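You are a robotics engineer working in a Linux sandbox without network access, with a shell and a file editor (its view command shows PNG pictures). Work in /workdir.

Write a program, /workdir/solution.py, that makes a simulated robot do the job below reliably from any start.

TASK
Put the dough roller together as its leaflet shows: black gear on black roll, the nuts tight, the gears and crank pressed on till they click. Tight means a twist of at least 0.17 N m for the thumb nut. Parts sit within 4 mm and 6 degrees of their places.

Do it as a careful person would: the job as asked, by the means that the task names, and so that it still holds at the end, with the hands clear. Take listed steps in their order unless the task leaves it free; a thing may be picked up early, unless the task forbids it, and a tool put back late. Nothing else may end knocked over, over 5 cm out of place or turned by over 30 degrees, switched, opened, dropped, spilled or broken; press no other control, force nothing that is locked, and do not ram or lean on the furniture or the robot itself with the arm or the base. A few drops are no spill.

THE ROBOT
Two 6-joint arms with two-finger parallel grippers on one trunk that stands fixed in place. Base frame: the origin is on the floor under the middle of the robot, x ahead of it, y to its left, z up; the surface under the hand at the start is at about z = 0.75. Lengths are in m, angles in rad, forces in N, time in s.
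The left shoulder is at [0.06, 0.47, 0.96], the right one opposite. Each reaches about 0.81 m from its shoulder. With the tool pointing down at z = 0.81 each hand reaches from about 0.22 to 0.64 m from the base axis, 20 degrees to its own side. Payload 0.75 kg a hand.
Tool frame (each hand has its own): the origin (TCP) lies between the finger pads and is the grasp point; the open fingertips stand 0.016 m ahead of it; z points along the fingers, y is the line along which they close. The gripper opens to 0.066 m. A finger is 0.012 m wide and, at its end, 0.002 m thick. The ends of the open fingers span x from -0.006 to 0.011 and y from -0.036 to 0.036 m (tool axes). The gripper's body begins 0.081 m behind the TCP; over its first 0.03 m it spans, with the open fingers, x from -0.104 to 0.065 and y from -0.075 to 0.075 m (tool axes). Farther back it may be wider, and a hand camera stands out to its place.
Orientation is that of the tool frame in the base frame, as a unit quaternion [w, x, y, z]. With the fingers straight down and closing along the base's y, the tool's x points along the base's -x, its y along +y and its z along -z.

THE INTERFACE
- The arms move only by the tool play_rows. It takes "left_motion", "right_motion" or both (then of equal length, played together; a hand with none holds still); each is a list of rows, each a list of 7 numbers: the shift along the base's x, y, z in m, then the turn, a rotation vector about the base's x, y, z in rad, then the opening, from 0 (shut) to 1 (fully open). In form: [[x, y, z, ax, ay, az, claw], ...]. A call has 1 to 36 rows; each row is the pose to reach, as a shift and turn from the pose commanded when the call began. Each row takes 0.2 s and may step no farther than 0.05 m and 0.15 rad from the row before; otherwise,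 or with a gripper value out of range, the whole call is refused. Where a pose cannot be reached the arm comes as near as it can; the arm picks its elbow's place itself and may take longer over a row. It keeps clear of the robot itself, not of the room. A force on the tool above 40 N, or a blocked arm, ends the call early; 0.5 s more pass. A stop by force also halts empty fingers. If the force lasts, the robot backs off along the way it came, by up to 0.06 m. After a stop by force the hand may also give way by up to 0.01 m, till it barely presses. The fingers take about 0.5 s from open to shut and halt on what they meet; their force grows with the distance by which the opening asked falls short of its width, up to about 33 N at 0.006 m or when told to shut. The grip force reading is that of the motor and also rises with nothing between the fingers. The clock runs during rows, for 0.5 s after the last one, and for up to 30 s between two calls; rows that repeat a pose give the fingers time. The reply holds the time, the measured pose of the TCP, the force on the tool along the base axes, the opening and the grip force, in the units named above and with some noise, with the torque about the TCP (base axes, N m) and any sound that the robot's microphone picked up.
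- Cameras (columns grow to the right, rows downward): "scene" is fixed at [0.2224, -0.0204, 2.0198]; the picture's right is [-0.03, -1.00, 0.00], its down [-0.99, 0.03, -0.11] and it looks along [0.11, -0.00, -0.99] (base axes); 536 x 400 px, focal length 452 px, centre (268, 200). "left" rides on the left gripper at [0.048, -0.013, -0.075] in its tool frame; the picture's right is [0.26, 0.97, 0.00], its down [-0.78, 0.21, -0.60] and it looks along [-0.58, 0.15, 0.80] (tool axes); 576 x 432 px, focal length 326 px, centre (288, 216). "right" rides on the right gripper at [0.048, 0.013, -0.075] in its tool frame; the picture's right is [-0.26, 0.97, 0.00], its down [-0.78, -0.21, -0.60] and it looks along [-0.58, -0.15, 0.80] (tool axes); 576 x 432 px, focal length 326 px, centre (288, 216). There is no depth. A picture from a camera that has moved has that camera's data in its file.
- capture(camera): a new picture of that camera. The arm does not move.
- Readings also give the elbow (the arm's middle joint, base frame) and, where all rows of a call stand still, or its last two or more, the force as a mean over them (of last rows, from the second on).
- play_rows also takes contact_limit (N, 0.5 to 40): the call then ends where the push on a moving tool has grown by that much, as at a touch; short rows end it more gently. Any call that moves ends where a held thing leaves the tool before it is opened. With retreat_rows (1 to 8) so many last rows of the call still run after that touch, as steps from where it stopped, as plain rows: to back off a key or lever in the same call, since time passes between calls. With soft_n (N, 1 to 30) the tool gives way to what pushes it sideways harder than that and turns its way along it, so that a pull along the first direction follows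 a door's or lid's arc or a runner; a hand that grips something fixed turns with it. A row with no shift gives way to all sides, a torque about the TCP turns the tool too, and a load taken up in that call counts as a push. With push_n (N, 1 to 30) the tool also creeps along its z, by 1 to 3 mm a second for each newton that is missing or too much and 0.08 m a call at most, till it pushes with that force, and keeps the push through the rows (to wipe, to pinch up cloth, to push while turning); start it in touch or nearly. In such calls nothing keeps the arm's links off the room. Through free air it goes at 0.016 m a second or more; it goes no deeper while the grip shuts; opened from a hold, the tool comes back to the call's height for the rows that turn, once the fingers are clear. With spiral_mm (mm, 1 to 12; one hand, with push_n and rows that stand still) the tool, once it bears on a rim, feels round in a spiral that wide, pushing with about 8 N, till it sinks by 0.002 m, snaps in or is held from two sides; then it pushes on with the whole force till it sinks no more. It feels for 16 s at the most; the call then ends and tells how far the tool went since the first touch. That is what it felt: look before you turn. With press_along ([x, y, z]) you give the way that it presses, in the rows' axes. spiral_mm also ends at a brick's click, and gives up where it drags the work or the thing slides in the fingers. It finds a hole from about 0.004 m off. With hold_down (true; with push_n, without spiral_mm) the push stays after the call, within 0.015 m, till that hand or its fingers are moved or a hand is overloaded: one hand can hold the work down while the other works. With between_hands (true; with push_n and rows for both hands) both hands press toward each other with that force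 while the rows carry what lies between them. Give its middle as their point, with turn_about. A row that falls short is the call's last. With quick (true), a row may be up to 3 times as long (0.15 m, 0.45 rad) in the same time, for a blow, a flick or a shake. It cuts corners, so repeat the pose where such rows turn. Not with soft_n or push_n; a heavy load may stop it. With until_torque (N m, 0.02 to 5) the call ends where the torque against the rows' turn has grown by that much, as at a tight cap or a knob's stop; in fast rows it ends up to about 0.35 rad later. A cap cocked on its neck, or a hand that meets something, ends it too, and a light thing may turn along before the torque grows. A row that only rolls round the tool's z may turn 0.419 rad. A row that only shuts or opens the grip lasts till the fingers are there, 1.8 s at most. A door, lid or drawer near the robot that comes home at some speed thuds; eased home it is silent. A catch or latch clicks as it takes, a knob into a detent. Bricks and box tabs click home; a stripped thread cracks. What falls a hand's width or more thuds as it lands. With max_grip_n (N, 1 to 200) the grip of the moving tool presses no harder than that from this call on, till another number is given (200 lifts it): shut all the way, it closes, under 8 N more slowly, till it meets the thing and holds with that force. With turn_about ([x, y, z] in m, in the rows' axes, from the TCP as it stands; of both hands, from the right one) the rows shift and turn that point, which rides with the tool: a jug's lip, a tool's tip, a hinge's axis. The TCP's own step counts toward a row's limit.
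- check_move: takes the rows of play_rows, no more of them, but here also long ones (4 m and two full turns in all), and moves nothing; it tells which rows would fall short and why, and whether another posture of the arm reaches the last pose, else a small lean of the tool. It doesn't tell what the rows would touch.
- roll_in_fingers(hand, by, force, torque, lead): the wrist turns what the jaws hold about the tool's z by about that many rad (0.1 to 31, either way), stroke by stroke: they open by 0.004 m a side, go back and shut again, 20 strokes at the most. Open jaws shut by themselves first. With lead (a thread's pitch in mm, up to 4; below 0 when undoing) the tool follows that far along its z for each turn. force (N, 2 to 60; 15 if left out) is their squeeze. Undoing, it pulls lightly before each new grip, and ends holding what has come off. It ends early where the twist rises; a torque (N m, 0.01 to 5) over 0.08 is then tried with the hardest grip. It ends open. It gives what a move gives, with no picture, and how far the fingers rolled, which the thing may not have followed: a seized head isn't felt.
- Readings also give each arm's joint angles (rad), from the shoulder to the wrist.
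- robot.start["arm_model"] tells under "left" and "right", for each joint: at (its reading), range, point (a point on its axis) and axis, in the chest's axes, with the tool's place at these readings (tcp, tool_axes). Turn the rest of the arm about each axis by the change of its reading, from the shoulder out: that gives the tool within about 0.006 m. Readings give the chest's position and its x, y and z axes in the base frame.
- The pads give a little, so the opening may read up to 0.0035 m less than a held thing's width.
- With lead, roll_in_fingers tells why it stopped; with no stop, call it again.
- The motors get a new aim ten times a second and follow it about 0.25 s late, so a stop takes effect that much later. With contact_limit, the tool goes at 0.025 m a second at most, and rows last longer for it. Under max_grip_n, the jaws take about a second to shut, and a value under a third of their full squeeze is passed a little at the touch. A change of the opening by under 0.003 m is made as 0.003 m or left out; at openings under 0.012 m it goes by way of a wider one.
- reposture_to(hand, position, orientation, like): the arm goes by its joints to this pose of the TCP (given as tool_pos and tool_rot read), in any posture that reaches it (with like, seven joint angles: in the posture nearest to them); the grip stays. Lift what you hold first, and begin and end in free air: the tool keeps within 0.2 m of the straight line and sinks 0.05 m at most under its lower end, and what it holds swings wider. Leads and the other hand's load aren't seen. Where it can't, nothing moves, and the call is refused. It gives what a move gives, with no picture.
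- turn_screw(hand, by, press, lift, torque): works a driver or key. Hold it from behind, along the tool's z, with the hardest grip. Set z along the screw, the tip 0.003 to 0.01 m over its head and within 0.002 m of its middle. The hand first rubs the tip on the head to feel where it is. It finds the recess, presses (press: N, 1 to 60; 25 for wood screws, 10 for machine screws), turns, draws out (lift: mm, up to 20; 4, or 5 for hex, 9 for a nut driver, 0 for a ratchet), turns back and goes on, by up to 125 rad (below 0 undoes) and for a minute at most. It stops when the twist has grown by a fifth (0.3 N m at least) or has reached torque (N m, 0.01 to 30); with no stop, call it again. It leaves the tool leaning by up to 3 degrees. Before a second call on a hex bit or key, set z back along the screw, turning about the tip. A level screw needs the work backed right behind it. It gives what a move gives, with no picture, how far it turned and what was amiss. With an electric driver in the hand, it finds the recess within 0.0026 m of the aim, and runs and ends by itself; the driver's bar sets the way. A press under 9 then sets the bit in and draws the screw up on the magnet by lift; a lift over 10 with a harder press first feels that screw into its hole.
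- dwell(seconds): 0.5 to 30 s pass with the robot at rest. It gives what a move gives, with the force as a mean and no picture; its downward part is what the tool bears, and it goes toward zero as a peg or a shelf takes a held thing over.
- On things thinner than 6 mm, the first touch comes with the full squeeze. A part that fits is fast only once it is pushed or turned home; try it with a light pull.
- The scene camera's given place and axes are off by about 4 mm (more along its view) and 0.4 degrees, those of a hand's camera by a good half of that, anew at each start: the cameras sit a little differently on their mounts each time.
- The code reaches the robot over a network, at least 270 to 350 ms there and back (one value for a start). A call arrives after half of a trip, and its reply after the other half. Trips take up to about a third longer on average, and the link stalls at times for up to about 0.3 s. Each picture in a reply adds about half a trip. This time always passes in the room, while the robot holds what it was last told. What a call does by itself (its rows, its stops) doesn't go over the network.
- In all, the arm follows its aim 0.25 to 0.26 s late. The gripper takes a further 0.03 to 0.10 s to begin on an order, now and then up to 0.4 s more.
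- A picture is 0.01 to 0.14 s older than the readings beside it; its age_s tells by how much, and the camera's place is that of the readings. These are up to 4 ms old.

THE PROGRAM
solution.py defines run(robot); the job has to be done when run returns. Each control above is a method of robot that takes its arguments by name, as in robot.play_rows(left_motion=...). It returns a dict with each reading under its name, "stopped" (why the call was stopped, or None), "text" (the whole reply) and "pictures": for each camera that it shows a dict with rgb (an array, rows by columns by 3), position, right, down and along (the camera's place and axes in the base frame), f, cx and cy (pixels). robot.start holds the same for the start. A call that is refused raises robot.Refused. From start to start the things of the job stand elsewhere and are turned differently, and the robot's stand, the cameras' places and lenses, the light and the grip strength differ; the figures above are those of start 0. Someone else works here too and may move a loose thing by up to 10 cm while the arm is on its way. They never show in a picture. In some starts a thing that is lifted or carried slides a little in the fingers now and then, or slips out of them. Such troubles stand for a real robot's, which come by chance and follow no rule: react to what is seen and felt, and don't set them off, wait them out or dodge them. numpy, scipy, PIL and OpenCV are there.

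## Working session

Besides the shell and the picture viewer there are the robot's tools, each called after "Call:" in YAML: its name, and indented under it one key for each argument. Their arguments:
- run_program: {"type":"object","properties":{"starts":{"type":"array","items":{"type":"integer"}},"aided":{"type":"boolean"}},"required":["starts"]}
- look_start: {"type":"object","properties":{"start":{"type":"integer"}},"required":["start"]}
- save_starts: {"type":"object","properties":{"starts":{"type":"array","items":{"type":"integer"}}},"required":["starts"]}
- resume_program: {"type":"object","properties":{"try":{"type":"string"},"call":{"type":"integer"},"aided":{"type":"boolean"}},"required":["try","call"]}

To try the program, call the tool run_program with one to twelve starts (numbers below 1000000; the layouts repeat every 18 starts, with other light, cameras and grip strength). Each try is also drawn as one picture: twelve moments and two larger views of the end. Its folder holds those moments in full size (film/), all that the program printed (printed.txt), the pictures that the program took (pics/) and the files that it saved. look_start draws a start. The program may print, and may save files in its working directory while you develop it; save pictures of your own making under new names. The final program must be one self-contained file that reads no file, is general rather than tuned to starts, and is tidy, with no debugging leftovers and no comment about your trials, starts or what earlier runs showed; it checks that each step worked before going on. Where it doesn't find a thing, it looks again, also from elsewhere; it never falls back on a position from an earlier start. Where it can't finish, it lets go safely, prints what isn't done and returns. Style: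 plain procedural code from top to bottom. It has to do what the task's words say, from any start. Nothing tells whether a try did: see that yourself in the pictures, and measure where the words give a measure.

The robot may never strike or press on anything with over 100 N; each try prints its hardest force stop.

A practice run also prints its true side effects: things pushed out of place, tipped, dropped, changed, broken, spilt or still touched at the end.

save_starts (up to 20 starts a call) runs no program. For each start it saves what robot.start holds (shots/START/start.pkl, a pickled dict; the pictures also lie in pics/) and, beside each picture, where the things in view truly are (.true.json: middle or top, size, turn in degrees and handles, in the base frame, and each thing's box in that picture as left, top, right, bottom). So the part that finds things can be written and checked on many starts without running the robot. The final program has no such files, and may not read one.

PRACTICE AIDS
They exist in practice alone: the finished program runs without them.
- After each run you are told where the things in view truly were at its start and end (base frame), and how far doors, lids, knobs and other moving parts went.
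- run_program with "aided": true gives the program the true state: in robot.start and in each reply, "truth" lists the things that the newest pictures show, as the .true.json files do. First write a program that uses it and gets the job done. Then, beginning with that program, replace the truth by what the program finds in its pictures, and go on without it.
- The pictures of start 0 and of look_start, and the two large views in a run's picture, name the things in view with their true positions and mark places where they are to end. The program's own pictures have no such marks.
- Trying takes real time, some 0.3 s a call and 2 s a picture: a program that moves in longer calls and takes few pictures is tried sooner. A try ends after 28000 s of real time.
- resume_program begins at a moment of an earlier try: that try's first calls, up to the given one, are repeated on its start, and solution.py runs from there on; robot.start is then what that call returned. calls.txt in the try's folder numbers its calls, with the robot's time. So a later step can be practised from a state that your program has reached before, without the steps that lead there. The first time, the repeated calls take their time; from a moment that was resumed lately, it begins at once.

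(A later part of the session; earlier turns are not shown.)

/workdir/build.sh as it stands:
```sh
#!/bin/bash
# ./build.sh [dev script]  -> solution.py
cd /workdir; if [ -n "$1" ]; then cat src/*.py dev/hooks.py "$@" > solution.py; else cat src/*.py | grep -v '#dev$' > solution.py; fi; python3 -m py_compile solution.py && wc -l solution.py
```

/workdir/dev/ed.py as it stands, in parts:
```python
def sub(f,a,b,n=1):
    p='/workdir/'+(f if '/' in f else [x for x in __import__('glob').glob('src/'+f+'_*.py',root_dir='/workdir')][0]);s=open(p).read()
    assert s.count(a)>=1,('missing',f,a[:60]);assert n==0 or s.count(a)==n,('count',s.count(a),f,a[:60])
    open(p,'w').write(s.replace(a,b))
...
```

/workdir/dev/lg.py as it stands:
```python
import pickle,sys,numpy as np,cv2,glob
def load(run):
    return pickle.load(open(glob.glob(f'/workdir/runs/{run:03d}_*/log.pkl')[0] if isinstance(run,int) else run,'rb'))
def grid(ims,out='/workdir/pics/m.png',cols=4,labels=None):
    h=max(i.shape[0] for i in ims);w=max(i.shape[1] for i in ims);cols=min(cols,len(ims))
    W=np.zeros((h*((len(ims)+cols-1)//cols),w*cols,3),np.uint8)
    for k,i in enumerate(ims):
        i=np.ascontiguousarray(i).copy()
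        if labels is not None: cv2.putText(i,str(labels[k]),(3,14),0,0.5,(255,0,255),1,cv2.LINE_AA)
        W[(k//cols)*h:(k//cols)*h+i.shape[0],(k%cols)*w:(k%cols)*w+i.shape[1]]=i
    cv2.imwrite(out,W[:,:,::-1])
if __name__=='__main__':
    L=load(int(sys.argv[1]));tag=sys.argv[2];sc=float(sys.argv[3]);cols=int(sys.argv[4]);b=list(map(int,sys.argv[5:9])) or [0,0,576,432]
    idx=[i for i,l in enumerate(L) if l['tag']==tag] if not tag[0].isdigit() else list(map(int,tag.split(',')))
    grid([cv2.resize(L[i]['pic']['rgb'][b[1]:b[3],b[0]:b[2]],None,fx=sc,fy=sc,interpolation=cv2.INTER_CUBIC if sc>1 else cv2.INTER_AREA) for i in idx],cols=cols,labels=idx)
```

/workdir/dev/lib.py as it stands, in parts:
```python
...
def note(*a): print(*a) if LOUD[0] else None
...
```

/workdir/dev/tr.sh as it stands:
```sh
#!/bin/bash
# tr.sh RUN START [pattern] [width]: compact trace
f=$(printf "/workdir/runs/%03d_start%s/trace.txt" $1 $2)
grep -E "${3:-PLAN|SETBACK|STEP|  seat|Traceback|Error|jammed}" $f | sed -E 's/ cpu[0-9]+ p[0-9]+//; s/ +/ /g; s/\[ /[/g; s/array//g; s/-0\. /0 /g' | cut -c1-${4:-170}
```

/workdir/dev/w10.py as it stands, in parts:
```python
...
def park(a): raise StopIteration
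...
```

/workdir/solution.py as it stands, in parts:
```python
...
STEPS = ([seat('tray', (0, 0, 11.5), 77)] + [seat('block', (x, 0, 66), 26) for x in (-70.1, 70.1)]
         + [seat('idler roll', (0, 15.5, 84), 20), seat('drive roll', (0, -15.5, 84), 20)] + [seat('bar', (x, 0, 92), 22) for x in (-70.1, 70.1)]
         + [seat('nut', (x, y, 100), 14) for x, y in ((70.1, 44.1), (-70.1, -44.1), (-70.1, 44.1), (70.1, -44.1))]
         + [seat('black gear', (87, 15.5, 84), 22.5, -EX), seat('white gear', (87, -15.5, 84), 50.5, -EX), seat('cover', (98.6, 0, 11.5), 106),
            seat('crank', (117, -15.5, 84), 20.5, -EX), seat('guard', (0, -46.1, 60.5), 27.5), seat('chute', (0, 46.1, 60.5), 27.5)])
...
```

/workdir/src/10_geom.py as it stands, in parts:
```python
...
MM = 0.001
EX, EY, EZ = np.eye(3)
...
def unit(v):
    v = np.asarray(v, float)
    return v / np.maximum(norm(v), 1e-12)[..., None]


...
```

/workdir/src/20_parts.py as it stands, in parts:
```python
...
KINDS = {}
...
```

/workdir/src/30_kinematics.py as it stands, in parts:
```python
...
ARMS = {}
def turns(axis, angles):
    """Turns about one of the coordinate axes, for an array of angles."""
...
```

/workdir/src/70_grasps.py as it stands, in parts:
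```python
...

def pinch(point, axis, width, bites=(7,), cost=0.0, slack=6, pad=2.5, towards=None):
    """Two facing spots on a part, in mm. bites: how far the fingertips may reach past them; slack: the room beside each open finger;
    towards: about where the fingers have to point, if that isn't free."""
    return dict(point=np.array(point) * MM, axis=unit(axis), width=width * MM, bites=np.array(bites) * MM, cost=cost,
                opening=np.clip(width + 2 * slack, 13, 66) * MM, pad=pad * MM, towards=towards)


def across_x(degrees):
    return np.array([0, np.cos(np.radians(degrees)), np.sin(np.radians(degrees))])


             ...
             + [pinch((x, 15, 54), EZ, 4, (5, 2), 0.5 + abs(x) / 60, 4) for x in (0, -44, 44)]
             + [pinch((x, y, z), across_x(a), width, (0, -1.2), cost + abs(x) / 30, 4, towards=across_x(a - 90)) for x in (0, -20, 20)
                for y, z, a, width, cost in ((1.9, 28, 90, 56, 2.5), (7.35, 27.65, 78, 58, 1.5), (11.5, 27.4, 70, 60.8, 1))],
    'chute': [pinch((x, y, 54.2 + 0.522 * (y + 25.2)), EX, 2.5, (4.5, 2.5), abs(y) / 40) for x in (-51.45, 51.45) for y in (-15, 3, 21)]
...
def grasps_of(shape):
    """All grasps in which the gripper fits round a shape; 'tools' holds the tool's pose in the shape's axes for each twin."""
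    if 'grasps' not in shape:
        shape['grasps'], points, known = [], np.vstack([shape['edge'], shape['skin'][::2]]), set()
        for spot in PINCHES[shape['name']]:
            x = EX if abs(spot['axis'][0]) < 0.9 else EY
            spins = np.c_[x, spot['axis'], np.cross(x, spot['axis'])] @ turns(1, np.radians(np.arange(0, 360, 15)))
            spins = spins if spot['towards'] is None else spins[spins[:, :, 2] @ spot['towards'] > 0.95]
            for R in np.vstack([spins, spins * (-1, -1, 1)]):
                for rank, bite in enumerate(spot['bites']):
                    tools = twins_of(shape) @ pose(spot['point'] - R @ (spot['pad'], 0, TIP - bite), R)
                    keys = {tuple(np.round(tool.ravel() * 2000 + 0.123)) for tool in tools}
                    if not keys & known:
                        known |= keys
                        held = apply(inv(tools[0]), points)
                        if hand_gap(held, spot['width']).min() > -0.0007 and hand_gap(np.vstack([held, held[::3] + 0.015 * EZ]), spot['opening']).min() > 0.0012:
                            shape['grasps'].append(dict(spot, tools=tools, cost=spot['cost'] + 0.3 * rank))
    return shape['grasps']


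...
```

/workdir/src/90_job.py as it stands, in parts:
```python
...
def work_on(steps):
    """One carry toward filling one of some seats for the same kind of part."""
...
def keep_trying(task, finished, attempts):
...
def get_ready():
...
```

```bash
cd /workdir && cp -r src bak/src_c8a && cat dev/ed.py && python3 - <<'E'
import sys; sys.path.insert(0,'dev')
from ed import *
sub('70','''def pinch(point, axis, width, bites=(7,), cost=0.0, slack=6, pad=2.5, towards=None):
    """Two facing spots on a part, in mm. bites: how far the fingertips may reach past them; slack: the room beside each open finger;
    towards: about where the fingers have to point, if that isn't free."""
    return dict(point=np.array(point) * MM, axis=unit(axis), width=width * MM, bites=np.array(bites) * MM, cost=cost,
                opening=np.clip(width + 2 * slack, 13, 66) * MM, pad=pad * MM, towards=towards)''',
'''def pinch(point, axis, width, bites=(7,), cost=0.0, slack=6, pad=2.5, towards=None, spins=range(0, 360, 15)):
    """Two facing spots on a part, in mm. bites: how far the fingertips may reach past them; slack: the room beside each open finger;
    spins: by how many degrees about the axis the fingers may point away from the direction towards."""
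    axis = unit(axis)
    z = np.cross(EX if abs(axis[0]) < 0.9 else EY, axis) if towards is None else towards
    return dict(point=np.array(point) * MM, axis=axis, width=width * MM, bites=np.array(bites) * MM, cost=cost, pad=pad * MM,
                opening=np.clip(width + 2 * slack, 13, 66) * MM, turns=np.c_[np.cross(axis, z), axis, z] @ turns(1, np.radians(spins)))''')
sub('70','''towards=across_x(a - 90)) for x in (0, -20, 20)
                for y, z, a, width, cost in ((1.9, 28, 90, 56, 2.5), (7.35, 27.65, 78, 58, 1.5), (11.5, 27.4, 70, 60.8, 1))],''',
'''towards=across_x(a - 90), spins=(-15, 0, 15))
                for x in (0, -20, 20) for y, z, a, width, cost in ((1.9, 28, 90, 56, 2.5), (7.35, 27.65, 78, 58, 1.5), (11.5, 27.4, 70, 60.8, 1))]
             + [pinch((49.3 * s, 18.3, 54), EZ, 4, (0,), 3, 4, 3.2, EY, (38, -38)) for s in (1, -1)],''')
sub('70','''            x = EX if abs(spot['axis'][0]) < 0.9 else EY
            spins = np.c_[x, spot['axis'], np.cross(x, spot['axis'])] @ turns(1, np.radians(np.arange(0, 360, 15)))
            spins = spins if spot['towards'] is None else spins[spins[:, :, 2] @ spot['towards'] > 0.95]
            for R in np.vstack([spins, spins * (-1, -1, 1)]):''','''            for R in np.vstack([spot['turns'], spot['turns'] * (-1, -1, 1)]):''')
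E
cat dev/t8.py; cat dev/w10.py; cat dev/lib.py | head -60
```

```text
def sub(f,a,b,n=1):
    p='/workdir/'+(f if '/' in f else [x for x in __import__('glob').glob('src/'+f+'_*.py',root_dir='/workdir')][0]);s=open(p).read()
    assert s.count(a)>=1,('missing',f,a[:60]);assert n==0 or s.count(a)==n,('count',s.count(a),f,a[:60])
    open(p,'w').write(s.replace(a,b))
def fn(f,name,new):
    import re
    p='/workdir/'+(f if '/' in f else [x for x in __import__('glob').glob('src/'+f+'_*.py',root_dir='/workdir')][0]);s=open(p).read()
    m=re.search(r'^def '+name+r'\(.*?\n(?=\n\n\S|\Z)',s,re.S|re.M);assert m,name
    open(p,'w').write(s[:m.start()]+(new.strip('\n')+'\n' if new.strip() else '')+s[m.end()+(0 if new.strip() else 2):])
exec(open('dev/lib.py').read())
def world(n):
    set_up_arms(pickle.load(open(f'shots/{n}/start.pkl','rb')));THINGS.clear()
    for a,T in pickle.load(open(f'dev/things{n}.pkl','rb')): THINGS.append(dict(shape=KINDS[a],T=T,state='fixed' if a in('frame','leaflet') or 'board' in a else 'loose'))
    V,F=calibrated(n) if 0 else (0,0)
    TABLE.update(near=[apply(t['T'],t['shape']['corners'])[:,0].min() for t in things_named('rack board','gear board')][0]-0.035,right=-0.69)
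    for t in THINGS[4:]: t['T']=settled(t['shape'],t['T'])
def aside(t):
    cells,ti=free_spots(t['shape']['radius'],obstacles(t),np.vstack([corridor_to(frame_pose())]));t['T']=settled(t['shape'],shifted(t['T'],(cells[3]-middle_of(t))*(1,1,0)))
    c=apply(t['T'],t['shape']['corners']);t['T']=shifted(t['T'],-EZ*(c[:,2]-floor_under(c)).min())
def desc(h): 
    z=h['tool'][:3,2];return f"{h['arm']['hand'][0]}{[p['point'] is h['grasp']['point'] for p in PINCHES[nm]].index(True)}:{np.degrees(np.arccos(-z[2])):.0f}"
if __name__=='__main__':
  for n in map(int,sys.argv[1:]):
    world(n);t0=time.time();P=working_place();nm='frame'
    try: hs=frame_holds(P);o=[(h['grasp']['point']*1000).round().tolist()+[round(h['cost'],1)] for h in hs]
    except Setback as e: o=e
    C=corridor_to(P);tree=cKDTree(C[:,:2])
    blk=[t for t in THINGS if t['state']=='loose' and tree.query(apply(t['T'],t['shape']['corners'])[:,:2])[0].min()<0.015]
    print(n,'near',TABLE['near'].round(3),frame_pose()[:2,3]*1000,P[:2,3]*1000,np.degrees(np.arctan2(P[1,0],P[0,0])).round(),o,[t['shape']['name'] for t in blk],round(time.time()-t0,1))
    things_named('frame')[0]['T']=P
    for t in blk: aside(t)
    out=''
    for s in STEPS:
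        nm=s['name'];c=[t for t in things_named(nm) if t['state']=='loose'];t0=time.time()
        if not c: continue
        t=c[0];out+=f' {nm[:5]}'
        for hop in range(4):
            r=plan(t,[s])
            if r['cost']==np.inf: out+=' NONE';break
            out+=f' {desc(r["start"])}>{desc(r["end"])[1:].split(":")[1]}';t['T']=r['end']['T']
            if r['step']: break
        out+=f' ({time.time()-t0:.0f});' if time.time()-t0>2 else ';'
        t['T']=frame_pose()@s['T'];t['state']='fixed'
    print(out,flush=True)
exec(open('dev/t9.py').read().split("if __name__=='__main__':\n  n=int")[0])
L=[l for l in stream(18,9) if 'state' in l and l.get('call',1e9)<=1198];enter_state(L[-1]);s=STEPS[15];nm='guard'
t=things_named(nm)[0]
for k in (12,13,14):
    o=things_named(STEPS[k]['name'])[0];o['T']=frame_pose()@STEPS[k]['T'];STEPS[k]['thing']=o;o['state']='fixed'
NOW=dict(calls=0)
def park(a): raise StopIteration
def desc(h): 
    z=h['tool'][:3,2];return f"{h['arm']['hand'][0]}{[p['point'] is h['grasp']['point'] for p in PINCHES[nm]].index(True)}:{np.degrees(np.arccos(-z[2])):.0f}"
last=[]
def note(*a): print(*a);last[:]=a
for _ in range(5):
    t0=time.time();r=plan(t,[s]);print(middle_of(t),r['cost'],r['cost']<np.inf and (desc(r['start']),desc(r['end'])),round(time.time()-t0,1))
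    if r['cost']==np.inf:
        t0=time.time();grasps,cloud=grasps_of(t['shape']),obstacles(t);print('  start',*feas(site(t['T'],way_out(t),grasps),grasps,cloud));print('  goal',*feas(seat_site([s],grasps),grasps,cloud))
        try: draw_nearer(t)
        except StopIteration: t['T']=shifted(t['T'],last[3]/1000);print(time.time()-t0)
    elif r['step']: break
    else: t['T']=r['end']['T']
import sys,glob,time,pickle; sys.path.insert(0,'/workdir/dev')
for f in sorted(glob.glob('/workdir/src/*.py')): exec(compile(open(f).read(),f,'exec'))
from lg import load,grid
np.set_printoptions(precision=2,suppress=True,linewidth=170)
def show(view,items,sc=1,size=None,centre=None,others=(),cols=((255,0,255),(0,255,0),(0,200,255))):
    im=np.clip((view['image']/15.)**2-8,0,255);im=(255*(im/255)**0.8).astype(np.uint8)
    im[view['free']==0]=im[view['free']==0]*[1,0.8,0.8]
    if size is None: o=np.zeros(2);size=im.shape[1::-1]
    else:
        if centre is None: centre=project(view,apply(items[0][1],items[0][0]['middle']))[0]
        o=np.array(centre)-np.array(size)/2
    im=cv2.warpAffine(im,np.array([[sc,0,-o[0]*sc],[0,sc,-o[1]*sc]]),(int(size[0]*sc),int(size[1]*sc)),flags=cv2.INTER_CUBIC)
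    for it in items:
        sh,T=it[:2];idx=edges_in_view(view,sh,T,[t for t in others if t['T'] is not T])[0]
        if len(idx)==0: continue
        for p in (project(view,apply(T,sh['edge'][idx]))[0]-o)*sc: cv2.circle(im,tuple(int(x) for x in np.round(p*16)),int(8+3*min(sc,2)),cols[it[2] if len(it)>2 else 0],-1,cv2.LINE_AA,4)
    return im
def views11(n):
    L=load(f'/workdir/runs/011_start{n}/log.pkl');CASTS.clear();THINGS.clear();set_up_arms(L[0]['start']);return L
def view_of(l):
    take_readings(l['read']);return make_view(l['cam'],l['pic'])
def calibrated(n):
    L=views11(n);c,s,T=pickle.load(open(f'/workdir/dev/cal{n}.pkl','rb'));SCENE_CALIBRATION[:]=s
    for h in c: ARMS[h]['calibration'],ARMS[h]['mount']=c[h]
    V=[view_of(l) for l in L[1:]]
    for v,l in zip(V,L[1:]): v['tag']=l['tag'];v['l']=l
    return V,T
def rect(V,T,lo,hi,z,sc=2,step=20):
    # best-view mosaic on plane z of frame T (mm); picture right=+x, up=+y
    a=np.arange(lo[0],hi[0],1/sc);b=np.arange(hi[1],lo[1],-1/sc)
    P=apply(T,np.insert(np.stack(np.meshgrid(a,b),-1),2,z,axis=2)*MM);best=np.zeros(P.shape[:2]);out=np.zeros(P.shape,np.uint8)
    for v in V:
        uv,d=project(v,P);r=v['T'][:3,3]-P;w=in_sight(v,P)*v['f']/norm(r)*unit(r)[...,2]**4
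        im=pixels(v['image'],uv);out[w>best]=im[w>best];best=np.maximum(best,w)
    out=(255*(np.clip((out/15.)**2-8,0,255)/255)**0.8).astype(np.uint8)
    for x in np.arange(np.ceil(lo[0]/step)*step,hi[0],step):
        for y in np.arange(np.ceil(lo[1]/step)*step,hi[1],step): cv2.circle(out,(int((x-lo[0])*sc),int((hi[1]-y)*sc)),1,(255,0,255),-1)
        if x%(2*step)==0: cv2.putText(out,f'{x:.0f}',(int((x-lo[0])*sc)-10,out.shape[0]-3),0,0.35,(0,0,255),1,cv2.LINE_AA)
    for y in np.arange(np.ceil(lo[1]/step)*step,hi[1],step):
        if y%(2*step)==0: cv2.putText(out,f'{y:.0f}',(1,int((hi[1]-y)*sc)+4),0,0.35,(0,0,255),1,cv2.LINE_AA)
    return out
def flat(x,y,yaw=-90,z=0.75): return pose((x,y,z),turn(EZ*np.radians(yaw)))
from sn import stream
def enter_state(l):
    s=l['state'];SCENE_CALIBRATION[:]=s['scene'];TABLE.update(s['table']);CASTS.clear();CASTS.update(s['casts']);THINGS.clear()
    for t in s['things']: THINGS.append(dict(t,shape=KINDS[t['name']],views=[]))
    for h,a in s['arms'].items():
        ARMS[h]=dict(a);ARMS[h]['held']=next((t for t,k in zip(THINGS,s['held'][h]) if k),None)
    for step,k in zip(STEPS,s.get('steps',[])): step['thing']=None if k is None else THINGS[k]
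    for step,k in zip(STEPS,s.get('done',[])): step['done']=k
def view_at(l):
    enter_state(l);return make_view(l['cam'],dict(l['pic'],rgb=cv2.imdecode(l['pic']['rgb'],1)))
def note(*a): print(*a) if LOUD[0] else None
LOUD=[1]
def snap(*a): pass
def truth_error(*a): return ''
```

```bash
cd /workdir && python3 - <<'E'
exec(open('dev/lib.py').read())
g=grasps_of(KINDS['guard'])
print(len(g),[( (x['point']*1000).round(),x['tools'][0][:3,2].round(2),x['tools'][0][:3,0].round(2)) for x in g if x['cost']>=3 and abs(x['point'][0])>0.045])
E
timeout 500 python3 dev/t8.py 0 2>&1 | tail -3 | cut -c1-700
cat > dev/full.py <<'E'
def experiment(robot):
    if 'BLOB' not in globals(): get_ready()
    for name in dict.fromkeys(step['name'] for step in STEPS):
        steps = [step for step in STEPS if step['name'] == name]
        if not keep_trying(lambda: work_on([step for step in steps if not step['done']]), lambda: all(step['done'] for step in steps) or NOW['clock'] > 6500, 4 + 3 * len(steps)):
            note('GIVEN UP', name)
            if name in ('block', 'idler roll', 'drive roll', 'bar') or any(arm['held'] for arm in ARMS.values()): break
    for arm in ARMS.values(): park(arm)
    print('not done', [step['name'] for step in STEPS if not step['done']], round(NOW['clock']))
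E
./build.sh dev/full.py
```

```text
398 [(array([49., 18., 54.]), array([-0.62,  0.79,  0.  ]), array([-0.79, -0.62,  0.  ])), (array([-49.,  18.,  54.]), array([0.62, 0.79, 0.  ]), array([ 0.79, -0.62,  0.  ]))]
0 near 0.242 [448.58  41.48] [401.9    1.48] -91.0 [[-70.0, 43.0, 82.0, np.float64(0.0)], [70.0, -43.0, 82.0, np.float64(0.0)]] ['block', 'nut', 'tray'] 4.0
 tray r1:19>19 (3); block r0:45>45; block r0:45>45; idler l0:0>15; drive l0:14>61; bar r0:45>45; bar r1:14>30; nut r0:0>0; nut r0:15>15 l0:0>0 (2); nut r0:0>0 l0:0>0 (2); nut r0:0>0; black r0:30>52; white r0:46>69; cover r8:0>0 r0:45>45 (3); crank r16:45>60 (3); guard NONE; chute l4:28>45;
2656 solution.py
```

Call:
run_program:
  starts: [0,1,2,3,4,5,6,8]
  aided: true

```text
start 0: the program ran to its end; ended at 1862 s after 839 calls; force stops 0; side effects: none; picture: runs/019_start0/film.png
truly, at the start (base frame, m): roller frame middle [0.452, 0.04, 0.807], turned -89.0 degrees; flour catcher middle [0.514, -0.195, 0.767], turned 61.0 degrees; finger guard middle [0.631, 0.026, 0.752], turned 146.0 degrees; feed chute middle [0.594, 0.238, 0.778], turned 112.0 degrees; bearing block middle [0.306, 0.051, 0.763], turned 67.0 degrees; clamp bar middle [0.325, -0.482, 0.768], turned 82.0 degrees; bearing block middle [0.375, -0.245, 0.771], turned -90.0 degrees; clamp bar middle [0.375, -0.35, 0.768], turned -90.0 degrees; drive roll middle [0.327, 0.353, 0.779], turned 175.0 degrees; idler roll middle [0.39, 0.361, 0.779], turned 175.0 degrees; gear cover middle [0.592, -0.579, 0.766], turned -127.0 degrees; thumb nut middle [0.664, -0.347, 0.758], turned -6.0 degrees; thumb nut middle [0.303, -0.224, 0.766], turned -46.0 degrees; thumb nut middle [0.307, -0.123, 0.758],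 turned 148.0 degrees; thumb nut middle [0.587, -0.4, 0.766], turned 174.0 degrees; white roll gear middle [0.445, -0.41, 0.775], turned -180.0 degrees
truly, at the end (base frame, m): roller frame middle [0.406, 0.006, 0.807], turned -92.0 degrees; flour catcher middle [0.407, 0.005, 0.771], turned 89.0 degrees; finger guard middle [0.631, 0.026, 0.752], turned 146.0 degrees; feed chute middle [0.594, 0.238, 0.778], turned 112.0 degrees; bearing block middle [0.409, 0.075, 0.829], turned -92.0 degrees; clamp bar middle [0.41, 0.076, 0.852], turned -92.0 degrees; bearing block middle [0.403, -0.064, 0.829], turned -92.0 degrees; clamp bar middle [0.402, -0.065, 0.852], turned -92.0 degrees; drive roll middle [0.39, -0.02, 0.834], turned -2.0 degrees; idler roll middle [0.421, -0.008, 0.834], turned -2.0 degrees; gear cover middle [0.592, -0.579, 0.766], turned -127.0 degrees; thumb nut middle [0.664, -0.347, 0.758], turned -6.0 degrees; thumb nut middle [0.276, 0.003, 0.758], turned 61.0 degrees; thumb nut middle [0.447, -0.066, 0.858], turned -165.0 degrees; thumb nut middle [0.359, -0.062, 0.858], turned -95.0 degrees; white roll gear middle [0.445, -0.41, 0.775], turned -172.0 degrees
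EXC ValueError: zero-size array to reduction operation maximum which has no identity

start 1: the program ran to its end; ended at 1223 s after 419 calls; force stops 0; side effects: none; picture: runs/019_start1/film.png
truly, at the start (base frame, m): roller frame middle [0.577, 0.015, 0.807], turned -84.0 degrees; flour catcher middle [0.722, -0.203, 0.766], turned 77.0 degrees; finger guard middle [0.572, 0.438, 0.756], turned 15.0 degrees; feed chute middle [0.663, 0.42, 0.785], turned 119.0 degrees; bearing block middle [0.76, -0.348, 0.763], turned 41.0 degrees; clamp bar middle [0.644, -0.514, 0.766], turned -117.0 degrees; bearing block middle [0.544, -0.229, 0.771], turned -164.0 degrees; clamp bar middle [0.475, -0.35, 0.768], turned -90.0 degrees; drive roll middle [0.42, 0.324, 0.779], turned -177.0 degrees; idler roll middle [0.481, 0.341, 0.779], turned -177.0 degrees; gear cover middle [0.554, -0.582, 0.806], turned 93.0 degrees; thumb nut middle [0.439, -0.049, 0.758], turned 56.0 degrees; thumb nut middle [0.63, -0.401, 0.766], turned 94.0 degrees; thumb nut middle [0.388, -0.322, 0.766], turned 41.0 degrees; thumb nut middle [0.453, -0.387, 0.766], turned -83.0 degrees; white roll gear middle [0.545, -0.41, 0.775], turned 180.0 degrees
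truly, at the end (base frame, m): roller frame middle [0.415, -0.003, 0.807], turned -89.0 degrees; flour catcher middle [0.418, -0.003, 0.771], turned 91.0 degrees; finger guard middle [0.572, 0.438, 0.756], turned 15.0 degrees; feed chute middle [0.663, 0.42, 0.785], turned 119.0 degrees; bearing block middle [0.565, -0.055, 0.763], turned -178.0 degrees; clamp bar middle [0.641, -0.513, 0.766], turned -116.0 degrees; bearing block middle [0.417, -0.072, 0.829], turned -89.0 degrees; clamp bar middle [0.471, -0.35, 0.768], turned -90.0 degrees; drive roll middle [0.42, 0.324, 0.779], turned -177.0 degrees; idler roll middle [0.481, 0.341, 0.779], turned -177.0 degrees; gear cover middle [0.554, -0.582, 0.806], turned 93.0 degrees; thumb nut middle [0.44, -0.233, 0.766], turned -89.0 degrees; thumb nut middle [0.626, -0.399, 0.766], turned 94.0 degrees; thumb nut middle [0.384, -0.322, 0.766], turned 42.0 degrees; thumb nut middle [0.449, -0.387, 0.766], turned -83.0 degrees; white roll gear middle [0.541, -0.411, 0.774], turned -179.0 degrees
not done ['block', 'idler roll', 'drive roll', 'bar', 'bar', 'nut', 'nut', 'nut', 'nut', 'black gear', 'white gear', 'cover', 'crank', 'guard', 'chute'] 1223

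start 2: the program ran to its end; ended at 6647 s after 3351 calls; force stops 0; side effects: none; picture: runs/019_start2/film.png
truly, at the start (base frame, m): roller frame middle [0.462, 0.05, 0.807], turned -88.0 degrees; flour catcher middle [0.623, -0.127, 0.764], turned -14.0 degrees; finger guard middle [0.671, 0.253, 0.752], turned -99.0 degrees; feed chute middle [0.563, 0.331, 0.803], turned -87.0 degrees; bearing block middle [0.303, -0.22, 0.771], turned -153.0 degrees; clamp bar middle [0.399, -0.25, 0.768], turned -73.0 degrees; bearing block middle [0.304, -0.066, 0.763], turned -55.0 degrees; clamp bar middle [0.373, -0.356, 0.768], turned -90.0 degrees; drive roll middle [0.315, 0.316, 0.779], turned -176.0 degrees; idler roll middle [0.376, 0.334, 0.779], turned -176.0 degrees; gear cover middle [0.293, -0.457, 0.814], turned 155.0 degrees; thumb nut middle [0.466, -0.372, 0.766], turned 117.0 degrees; thumb nut middle [0.403, -0.546, 0.758], turned -1.0 degrees; thumb nut middle [0.663, -0.441, 0.758], turned -162.0 degrees; thumb nut middle [0.407, -0.133, 0.758], turned -23.0 degrees; white roll gear middle [0.444, -0.415, 0.775], turned -180.0 degrees
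truly, at the end (base frame, m): roller frame middle [0.396, 0.005, 0.807], turned -94.0 degrees; flour catcher middle [0.397, 0.007, 0.771], turned -94.0 degrees; finger guard middle [0.671, 0.253, 0.752], turned -99.0 degrees; feed chute middle [0.565, 0.331, 0.803], turned -87.0 degrees; bearing block middle [0.402, 0.075, 0.829], turned 86.0 degrees; clamp bar middle [0.402, 0.074, 0.852], turned 86.0 degrees; bearing block middle [0.391, -0.065, 0.829], turned 86.0 degrees; clamp bar middle [0.39, -0.065, 0.852], turned 85.0 degrees; drive roll middle [0.379, -0.018, 0.834], turned -4.0 degrees; idler roll middle [0.411, -0.006, 0.834], turned -4.0 degrees; gear cover middle [0.388, -0.094, 0.818], turned -95.0 degrees; thumb nut middle [0.504, -0.527, 0.758], turned 37.0 degrees; thumb nut middle [0.347, -0.062, 0.858], turned -13.0 degrees; thumb nut middle [0.738, 0.008, 0.762], turned -170.0 degrees; thumb nut middle [0.435, -0.069, 0.859], turned 43.0 degrees; white roll gear middle [0.374, -0.09, 0.834], turned 176.0 degrees
not done ['nut', 'nut', 'nut', 'crank', 'guard', 'chute'] 6647

start 3: the program ran to its end; ended at 784 s after 303 calls; force stops 0; side effects: ro pan is still touched; picture: runs/019_start3/film.png
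truly, at the start (base frame, m): roller frame middle [0.525, 0.04, 0.807], turned -90.0 degrees; flour catcher middle [0.627, -0.169, 0.767], turned -67.0 degrees; finger guard middle [0.526, 0.197, 0.762], turned -169.0 degrees; feed chute middle [0.386, 0.169, 0.781], turned -13.0 degrees; bearing block middle [0.369, -0.018, 0.763], turned 92.0 degrees; clamp bar middle [0.385, -0.156, 0.768], turned 78.0 degrees; bearing block middle [0.693, -0.333, 0.769], turned -24.0 degrees; clamp bar middle [0.442, -0.326, 0.768], turned -87.0 degrees; drive roll middle [0.368, 0.317, 0.779], turned 180.0 degrees; idler roll middle [0.43, 0.33, 0.779], turned 180.0 degrees; gear cover middle [0.589, -0.437, 0.814], turned 172.0 degrees; thumb nut middle [0.353, -0.08, 0.758], turned -33.0 degrees; thumb nut middle [0.545, -0.284, 0.766], turned 141.0 degrees; thumb nut middle [0.505, -0.115, 0.762], turned -11.0 degrees; thumb nut middle [0.679, -0.481, 0.762], turned 4.0 degrees; white roll gear middle [0.515, -0.382, 0.775], turned -177.0 degrees
truly, at the end (base frame, m): roller frame middle [0.398, 0.01, 0.807], turned -90.0 degrees; flour catcher middle [0.403, 0.011, 0.785], turned -89.0 degrees; finger guard middle [0.686, 0.468, 0.752], turned -30.0 degrees; feed chute middle [0.73, 0.316, 0.765], turned 60.0 degrees; bearing block middle [0.505, 0.514, 0.763], turned 180.0 degrees; clamp bar middle [0.385, -0.156, 0.768], turned 78.0 degrees; bearing block middle [0.693, -0.333, 0.769], turned -24.0 degrees; clamp bar middle [0.442, -0.326, 0.768], turned -87.0 degrees; drive roll middle [0.368, 0.317, 0.779], turned 180.0 degrees; idler roll middle [0.43, 0.33, 0.779], turned 180.0 degrees; gear cover middle [0.589, -0.437, 0.814], turned 172.0 degrees; thumb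 nut middle [0.452, -0.25, 0.766], turned 0.0 degrees; thumb nut middle [0.545, -0.284, 0.766], turned 141.0 degrees; thumb nut middle [0.506, -0.529, 0.762], turned -150.0 degrees; thumb nut middle [0.679, -0.481, 0.762], turned 4.0 degrees; white roll gear middle [0.515, -0.382, 0.775], turned -177.0 degrees
not done ['tray', 'block', 'block', 'idler roll', 'drive roll', 'bar', 'bar', 'nut', 'nut', 'nut', 'nut', 'black gear', 'white gear', 'cover', 'crank', 'guard', 'chute'] 783

start 4: the program ran to its end; ended at 2055 s after 865 calls; force stops 0; side effects: none; picture: runs/019_start4/film.png
truly, at the start (base frame, m): roller frame middle [0.467, -0.006, 0.807], turned -85.0 degrees; flour catcher middle [0.518, -0.23, 0.767], turned -166.0 degrees; finger guard middle [0.31, -0.059, 0.752], turned 117.0 degrees; feed chute middle [0.607, 0.282, 0.774], turned 127.0 degrees; bearing block middle [0.35, -0.205, 0.77], turned -16.0 degrees; clamp bar middle [0.309, -0.516, 0.768], turned -108.0 degrees; bearing block middle [0.734, -0.387, 0.763], turned 29.0 degrees; clamp bar middle [0.375, -0.4, 0.768], turned -90.0 degrees; drive roll middle [0.303, 0.274, 0.779], turned -180.0 degrees; idler roll middle [0.365, 0.289, 0.779], turned -180.0 degrees; gear cover middle [0.685, -0.594, 0.806], turned -176.0 degrees; thumb nut middle [0.516, -0.458, 0.766], turned -58.0 degrees; thumb nut middle [0.393, -0.609, 0.758], turned 147.0 degrees; thumb nut middle [0.293, -0.257, 0.766], turned -89.0 degrees; thumb nut middle [0.28, -0.645, 0.758], turned -167.0 degrees; white roll gear middle [0.445, -0.46, 0.775], turned 180.0 degrees
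truly, at the end (base frame, m): roller frame middle [0.397, -0.002, 0.807], turned -91.0 degrees; flour catcher middle [0.399, -0.001, 0.771], turned -92.0 degrees; finger guard middle [0.404, -0.306, 0.76], turned 0.0 degrees; feed chute middle [0.612, 0.276, 0.769], turned 132.0 degrees; bearing block middle [0.396, -0.072, 0.829], turned -91.0 degrees; clamp bar middle [0.398, 0.068, 0.852], turned 89.0 degrees; bearing block middle [0.399, 0.068, 0.829], turned 89.0 degrees; clamp bar middle [0.395, -0.073, 0.852], turned 89.0 degrees; drive roll middle [0.382, -0.03, 0.834], turned -1.0 degrees; idler roll middle [0.413, -0.015, 0.834], turned -1.0 degrees; gear cover middle [0.685, -0.594, 0.806], turned -176.0 degrees; thumb nut middle [0.278, 0.002, 0.758], turned -1.0 degrees; thumb nut middle [0.439, -0.073, 0.858], turned -140.0 degrees; thumb nut middle [0.351, -0.071, 0.858], turned -169.0 degrees; thumb nut middle [0.28, -0.645, 0.758], turned -167.0 degrees; white roll gear middle [0.445, -0.46, 0.775], turned -172.0 degrees
EXC ValueError: zero-size array to reduction operation maximum which has no identity

start 5: the program ran to its end; ended at 4044 s after 1928 calls; force stops 0; side effects: none; picture: runs/019_start5/film.png
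truly, at the start (base frame, m): roller frame middle [0.522, -0.029, 0.807], turned -84.0 degrees; flour catcher middle [0.722, -0.234, 0.764], turned -175.0 degrees; finger guard middle [0.602, 0.377, 0.756], turned -3.0 degrees; feed chute middle [0.67, 0.274, 0.769], turned -60.0 degrees; bearing block middle [0.36, 0.015, 0.763], turned -136.0 degrees; clamp bar middle [0.322, -0.565, 0.76], turned -6.0 degrees; bearing block middle [0.565, -0.516, 0.771], turned 176.0 degrees; clamp bar middle [0.452, -0.371, 0.768], turned -91.0 degrees; drive roll middle [0.368, 0.274, 0.779], turned -179.0 degrees; idler roll middle [0.43, 0.289, 0.779], turned -179.0 degrees; gear cover middle [0.491, -0.609, 0.806], turned 89.0 degrees; thumb nut middle [0.432, -0.326, 0.766], turned 14.0 degrees; thumb nut middle [0.356, -0.275, 0.762], turned -123.0 degrees; thumb nut middle [0.565, -0.448, 0.766], turned -154.0 degrees; thumb nut middle [0.416, -0.566, 0.758], turned 39.0 degrees; white roll gear middle [0.521, -0.432, 0.775], turned 179.0 degrees
truly, at the end (base frame, m): roller frame middle [0.409, -0.008, 0.807], turned -90.0 degrees; flour catcher middle [0.411, -0.008, 0.771], turned -90.0 degrees; finger guard middle [0.376, -0.009, 0.838], turned -90.0 degrees; feed chute middle [0.458, -0.009, 0.853], turned -90.0 degrees; bearing block middle [0.409, 0.062, 0.829], turned -90.0 degrees; clamp bar middle [0.408, 0.061, 0.852], turned 90.0 degrees; bearing block middle [0.41, -0.078, 0.829], turned 90.0 degrees; clamp bar middle [0.409, -0.078, 0.852], turned -90.0 degrees; drive roll middle [0.395, -0.032, 0.834], turned 0.0 degrees; idler roll middle [0.425, -0.019, 0.834], turned 0.0 degrees; gear cover middle [0.41, -0.106, 0.818], turned -90.0 degrees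; thumb nut middle [0.453, -0.078, 0.858], turned -70.0 degrees; thumb nut middle [0.453, 0.062, 0.858], turned 70.0 degrees; thumb nut middle [0.365, -0.078, 0.858], turned -99.0 degrees; thumb nut middle [0.365, 0.062, 0.858], turned 112.0 degrees; white roll gear middle [0.395, -0.104, 0.834], turned 0.0 degrees
not done [] 4044

start 6: the program ran to its end; ended at 3603 s after 1565 calls; force stops 0; side effects: none; picture: runs/019_start6/film.png
truly, at the start (base frame, m): roller frame middle [0.51, 0.052, 0.807], turned -89.0 degrees; flour catcher middle [0.564, -0.214, 0.767], turned -11.0 degrees; finger guard middle [0.508, 0.416, 0.772], turned 155.0 degrees; feed chute middle [0.724, 0.278, 0.765], turned -178.0 degrees; bearing block middle [0.359, -0.096, 0.763], turned 68.0 degrees; clamp bar middle [0.6, -0.577, 0.76], turned -48.0 degrees; bearing block middle [0.342, -0.26, 0.771], turned 123.0 degrees; clamp bar middle [0.425, -0.35, 0.768], turned -90.0 degrees; drive roll middle [0.377, 0.331, 0.779], turned -176.0 degrees; idler roll middle [0.438, 0.349, 0.779], turned -176.0 degrees; gear cover middle [0.569, -0.453, 0.814], turned -5.0 degrees; thumb nut middle [0.53, -0.337, 0.766], turned -137.0 degrees; thumb nut middle [0.379, -0.575, 0.758], turned 39.0 degrees; thumb nut middle [0.409, -0.162, 0.766], turned 140.0 degrees; thumb nut middle [0.358, -0.42, 0.766], turned -98.0 degrees; white roll gear middle [0.495, -0.41, 0.775], turned -180.0 degrees
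truly, at the end (base frame, m): roller frame middle [0.403, 0.008, 0.807], turned -91.0 degrees; flour catcher middle [0.404, 0.007, 0.771], turned -90.0 degrees; finger guard middle [0.505, 0.417, 0.772], turned 154.0 degrees; feed chute middle [0.724, 0.278, 0.765], turned -178.0 degrees; bearing block middle [0.402, -0.062, 0.829], turned 89.0 degrees; clamp bar middle [0.403, 0.077, 0.852], turned 89.0 degrees; bearing block middle [0.403, 0.078, 0.829], turned -90.0 degrees; clamp bar middle [0.402, -0.062, 0.852], turned -90.0 degrees; drive roll middle [0.387, -0.016, 0.834], turned 0.0 degrees; idler roll middle [0.418, -0.002, 0.834], turned 0.0 degrees; gear cover middle [0.402, -0.091, 0.818], turned -91.0 degrees; thumb nut middle [0.446, -0.063, 0.858], turned 13.0 degrees; thumb nut middle [0.36, 0.078, 0.858], turned 29.0 degrees; thumb nut middle [0.358, -0.062, 0.858], turned 11.0 degrees; thumb nut middle [0.448, 0.077, 0.858], turned -112.0 degrees; hand crank middle [0.386, -0.134, 0.808], turned 1.0 degrees
EXC ValueError: zero-size array to reduction operation maximum which has no identity

start 8: the program ran to its end; ended at 2033 s after 870 calls; force stops 0; side effects: none; picture: runs/019_start8/film.png
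truly, at the start (base frame, m): roller frame middle [0.458, 0.047, 0.807], turned -90.0 degrees; flour catcher middle [0.608, -0.197, 0.767], turned 73.0 degrees; finger guard middle [0.494, 0.331, 0.788], turned -86.0 degrees; feed chute middle [0.581, 0.172, 0.769], turned 107.0 degrees; bearing block middle [0.679, -0.317, 0.763], turned 41.0 degrees; clamp bar middle [0.252, -0.258, 0.758], turned 172.0 degrees; bearing block middle [0.33, 0.008, 0.763], turned -171.0 degrees; clamp bar middle [0.375, -0.35, 0.768], turned -90.0 degrees; drive roll middle [0.321, 0.319, 0.779], turned -176.0 degrees; idler roll middle [0.382, 0.337, 0.779], turned -176.0 degrees; gear cover middle [0.717, -0.415, 0.806], turned -101.0 degrees; thumb nut middle [0.591, -0.533, 0.758], turned -52.0 degrees; thumb nut middle [0.392, -0.292, 0.766], turned 111.0 degrees; thumb nut middle [0.446, -0.222, 0.766], turned -157.0 degrees; thumb nut middle [0.302, -0.538, 0.758], turned -98.0 degrees; white roll gear middle [0.445, -0.41, 0.775], turned 180.0 degrees
truly, at the end (base frame, m): roller frame middle [0.401, 0.015, 0.807], turned -90.0 degrees; flour catcher middle [0.401, 0.017, 0.771], turned 90.0 degrees; finger guard middle [0.493, 0.331, 0.788], turned -86.0 degrees; feed chute middle [0.68, 0.47, 0.765], turned -179.0 degrees; bearing block middle [0.402, 0.085, 0.829], turned -90.0 degrees; clamp bar middle [0.402, 0.085, 0.852], turned -90.0 degrees; bearing block middle [0.402, -0.055, 0.829], turned -90.0 degrees; clamp bar middle [0.402, -0.055, 0.852], turned 90.0 degrees; drive roll middle [0.386, -0.011, 0.834], turned 0.0 degrees; idler roll middle [0.417, 0.002, 0.834], turned 0.0 degrees; gear cover middle [0.717, -0.415, 0.806], turned -101.0 degrees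; thumb nut middle [0.357, -0.055, 0.858], turned -100.0 degrees; thumb nut middle [0.276, 0.006, 0.758], turned 135.0 degrees; thumb nut middle [0.445, -0.055, 0.858], turned 99.0 degrees; thumb nut middle [0.302, -0.538, 0.758], turned -98.0 degrees; white roll gear middle [0.449, -0.409, 0.775], turned -170.0 degrees
EXC ValueError: zero-size array to reduction operation maximum which has no identity
```

```bash
cd /workdir
for s in 0 4 6 8; do echo == $s; grep -A14 Traceback runs/019_start$s/trace.txt | grep -E "File|Error" | sed 's/.*line/line/' | tr '\n' ';' | cut -c1-500; echo; done; grep -A40 Traceback runs/019_start0/trace.txt | tail -8 | cut -c1-200; echo; dev/tr.sh 19 5 "PLAN|SETBACK|STEP|jammed|DRAG|GIVEN" 130
```

```text
== 0
line 2620, in run;line 2652, in experiment;line 2538, in keep_trying;line 2652, in <lambda>;line 2471, in work_on;

== 4
line 2620, in run;line 2652, in experiment;line 2538, in keep_trying;line 2652, in <lambda>;line 2471, in work_on;

== 6
line 2620, in run;line 2652, in experiment;line 2538, in keep_trying;line 2652, in <lambda>;line 2471, in work_on;

== 8
line 2620, in run;line 2652, in experiment;line 2538, in keep_trying;line 2652, in <lambda>;line 2471, in work_on;

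    views = best_views(views, spot, shape['radius'], 4)
  File "solution.py", line 941, in best_views
    while len(chosen) < count and merits.max() > 20:
                                  ~~~~~~~~~~^^
    return umr_maximum(a, axis, None, out, keepdims, initial, where)
ValueError: zero-size array to reduction operation maximum which has no identity


[123 362s] PLAN tray 5.2 right [12. 59.9 12. ] [0.42 0.22 -0.88] [0.09 0.53 -0.85] None
[146 416s] PLAN tray 1.2 right [12. 59.9 12. ] [0.19 -0.11 -0.98] [0.22 0. -0.98] [0. 0.]
[175 473s] STEP tray NOT DONE
[175 473s] PLAN tray 1.3 left [-12. 59.9 12. ] [0.26 0 -0.97] [0.22 0. -0.98] [0. 0.]
[207 537s] STEP tray done
[211 548s] PLAN block 0.0 left [0. 0. 18.] [0 0. -1.] [0. 0 -1.] [-70.1 0. ]
[373 840s] SETBACK the block does not go in
[387 876s] PLAN block 0.0 right [0. 0. 18.] [0 0. -1.] [0. 0 -1.] [70.1 0. ]
[425 951s] STEP block done
[431 971s] PLAN block 0.0 left [0. 0. 18.] [0 0. -1.] [0. 0 -1.] [-70.1 0. ]
[503 1098s] STEP block done
[507 1107s] PLAN idler roll 0.3 left [3. 0. 0.] [0.05 0. -1. ] [0.26 0. -0.97] [0. 15.5]
[546 1181s] STEP idler roll done
[550 1189s] PLAN drive roll 0.7 left [3. 0. 0.] [0.02 0. -1. ] [0.87 0.01 -0.5 ] [0. -15.5]
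[586 1271s] STEP drive roll done
[592 1292s] PLAN bar 0.0 right [0. 0. 15.] [0 0 -1.] [0. 0 -1.] [70.1 0. ]
[623 1349s] STEP bar done
[627 1359s] PLAN bar 0.4 right [0. 0. 15.] [-0.05 -0.5 -0.87] [0.5 0. -0.87] [-70.1 0. ]
[726 1552s] STEP bar done
[730 1566s] PLAN nut 0.1 right [0. 0. 11.] [0 0 -1.] [0. 0 -1.] [70.1 -44.1]
[802 1718s] STEP nut done
[806 1732s] PLAN nut 0.2 right [0. 0. 11.] [0 0 -1.] [0. 0 -1.] [70.1 44.1]
[890 1898s] STEP nut done
[894 1911s] PLAN nut 4.1 right [0. 0. 11.] [-0.09 -0.01 -1. ] [0.5 0.5 -0.71] None
[921 1982s] PLAN nut 0.0 left [0. 0. 11.] [0. 0. -1.] [0. 0 -1.] [-70.1 44.1]
[1022 2177s] STEP nut done
[1028 2199s] PLAN nut 4.6 right [0. 0. 11.] [0.7 0.13 -0.71] [0.5 0.5 -0.71] None
[1056 2270s] PLAN nut 0.1 left [0. 0. 11.] [0. 0. -1.] [0. 0 -1.] [-70.1 -44.1]
[1144 2448s] STEP nut done
[1149 2462s] PLAN black gear 0.9 right [19.5 0. 0. ] [0.16 0.26 -0.95] [-0.26 0.25 -0.93] [87. 15.5]
[1194 2543s] STEP black gear done
[1200 2560s] PLAN white gear 0.5 right [19.5 0. 0. ] [0.25 0.5 -0.83] [0.75 0.51 -0.43] [87. -15.5]
[1252 2655s] STEP white gear done
[1256 2665s] PLAN cover 0.0 right [1. 0. 106.] [0 0 -1.] [0. 0 -1.] [98.6 0. ]
[1394 2924s] jammed 4.0
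[1457 3042s] STEP cover done
[1463 3060s] PLAN crank 3.1 right [42. 0. -52.] [0 0.26 -0.97] [-0.69 0.25 -0.68] [117. -15.5]
[1497 3132s] STEP crank done
[1502 3148s] PLAN guard 2.6 left [0. 11.5 27.4] [0.27 -0.06 -0.96] [0.91 -0.26 -0.33] [0. -46.1]
[1546 3230s] jammed 20.6
[1668 3445s] SETBACK the guard does not go in
[1681 3474s] PLAN guard 7.8 left [0. 7.35 27.65] [0.19 -0.11 -0.98] [0.19 -0.11 -0.98] None
[1693 3505s] SETBACK the fingers missed the guard
[1697 3510s] PLAN guard 3.0 left [0. 11.5 27.4] [-0.06 -0.26 -0.96] [0.91 -0.26 -0.33] [0. -46.1]
[1731 3585s] jammed 5.1
[1764 3658s] STEP guard done
[1768 3670s] PLAN chute 4.8 left [-51.45 -15. 59.52] [0.02 0.02 -1. ] [0.06 0.11 -0.99] None
[1787 3709s] SETBACK out of reach
[1799 3732s] PLAN chute 4.0 left [-51.45 3. 68.92] [0.13 0. -0.99] [0.06 0.11 -0.99] None
[1799 3732s] DRAG chute 9 [-15.39 -37.17 0. ] [0.2 -0.24 -0.95] [-5.15 -1.22 62.62]
[1825 3813s] PLAN chute 3.8 left [-51.45 3. 68.92] [0.13 -0.01 -0.99] [0.06 0.11 -0.99] None
[1854 3872s] PLAN chute 0.4 left [-51.45 3. 68.92] [-0.3 -0.53 -0.79] [0.5 0.01 -0.87] [0. 46.1]
[1854 3872s] DRAG chute 7 [24.49 -31.92 0. ] [0.21 -0.56 -0.8 ] [-52.7 1.57 72.26]
[1864 3910s] PLAN chute 0.4 left [-51.45 3. 68.92] [-0.18 -0.34 -0.92] [0.71 0.01 -0.71] [0. 46.1]
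[1875 3938s] SETBACK stopped: stopped in row 4 (left hand): the held thing left the tool; the commanded pose is now the measured o
[1875 3938s] RECOVERY SETBACK the chute has slipped out of the fingers
[1883 3951s] PLAN chute 0.5 left [-51.45 3. 68.92] [-0.17 -0.24 -0.96] [0.87 0.01 -0.5 ] [0. 46.1]
[1927 4035s] STEP chute done
```

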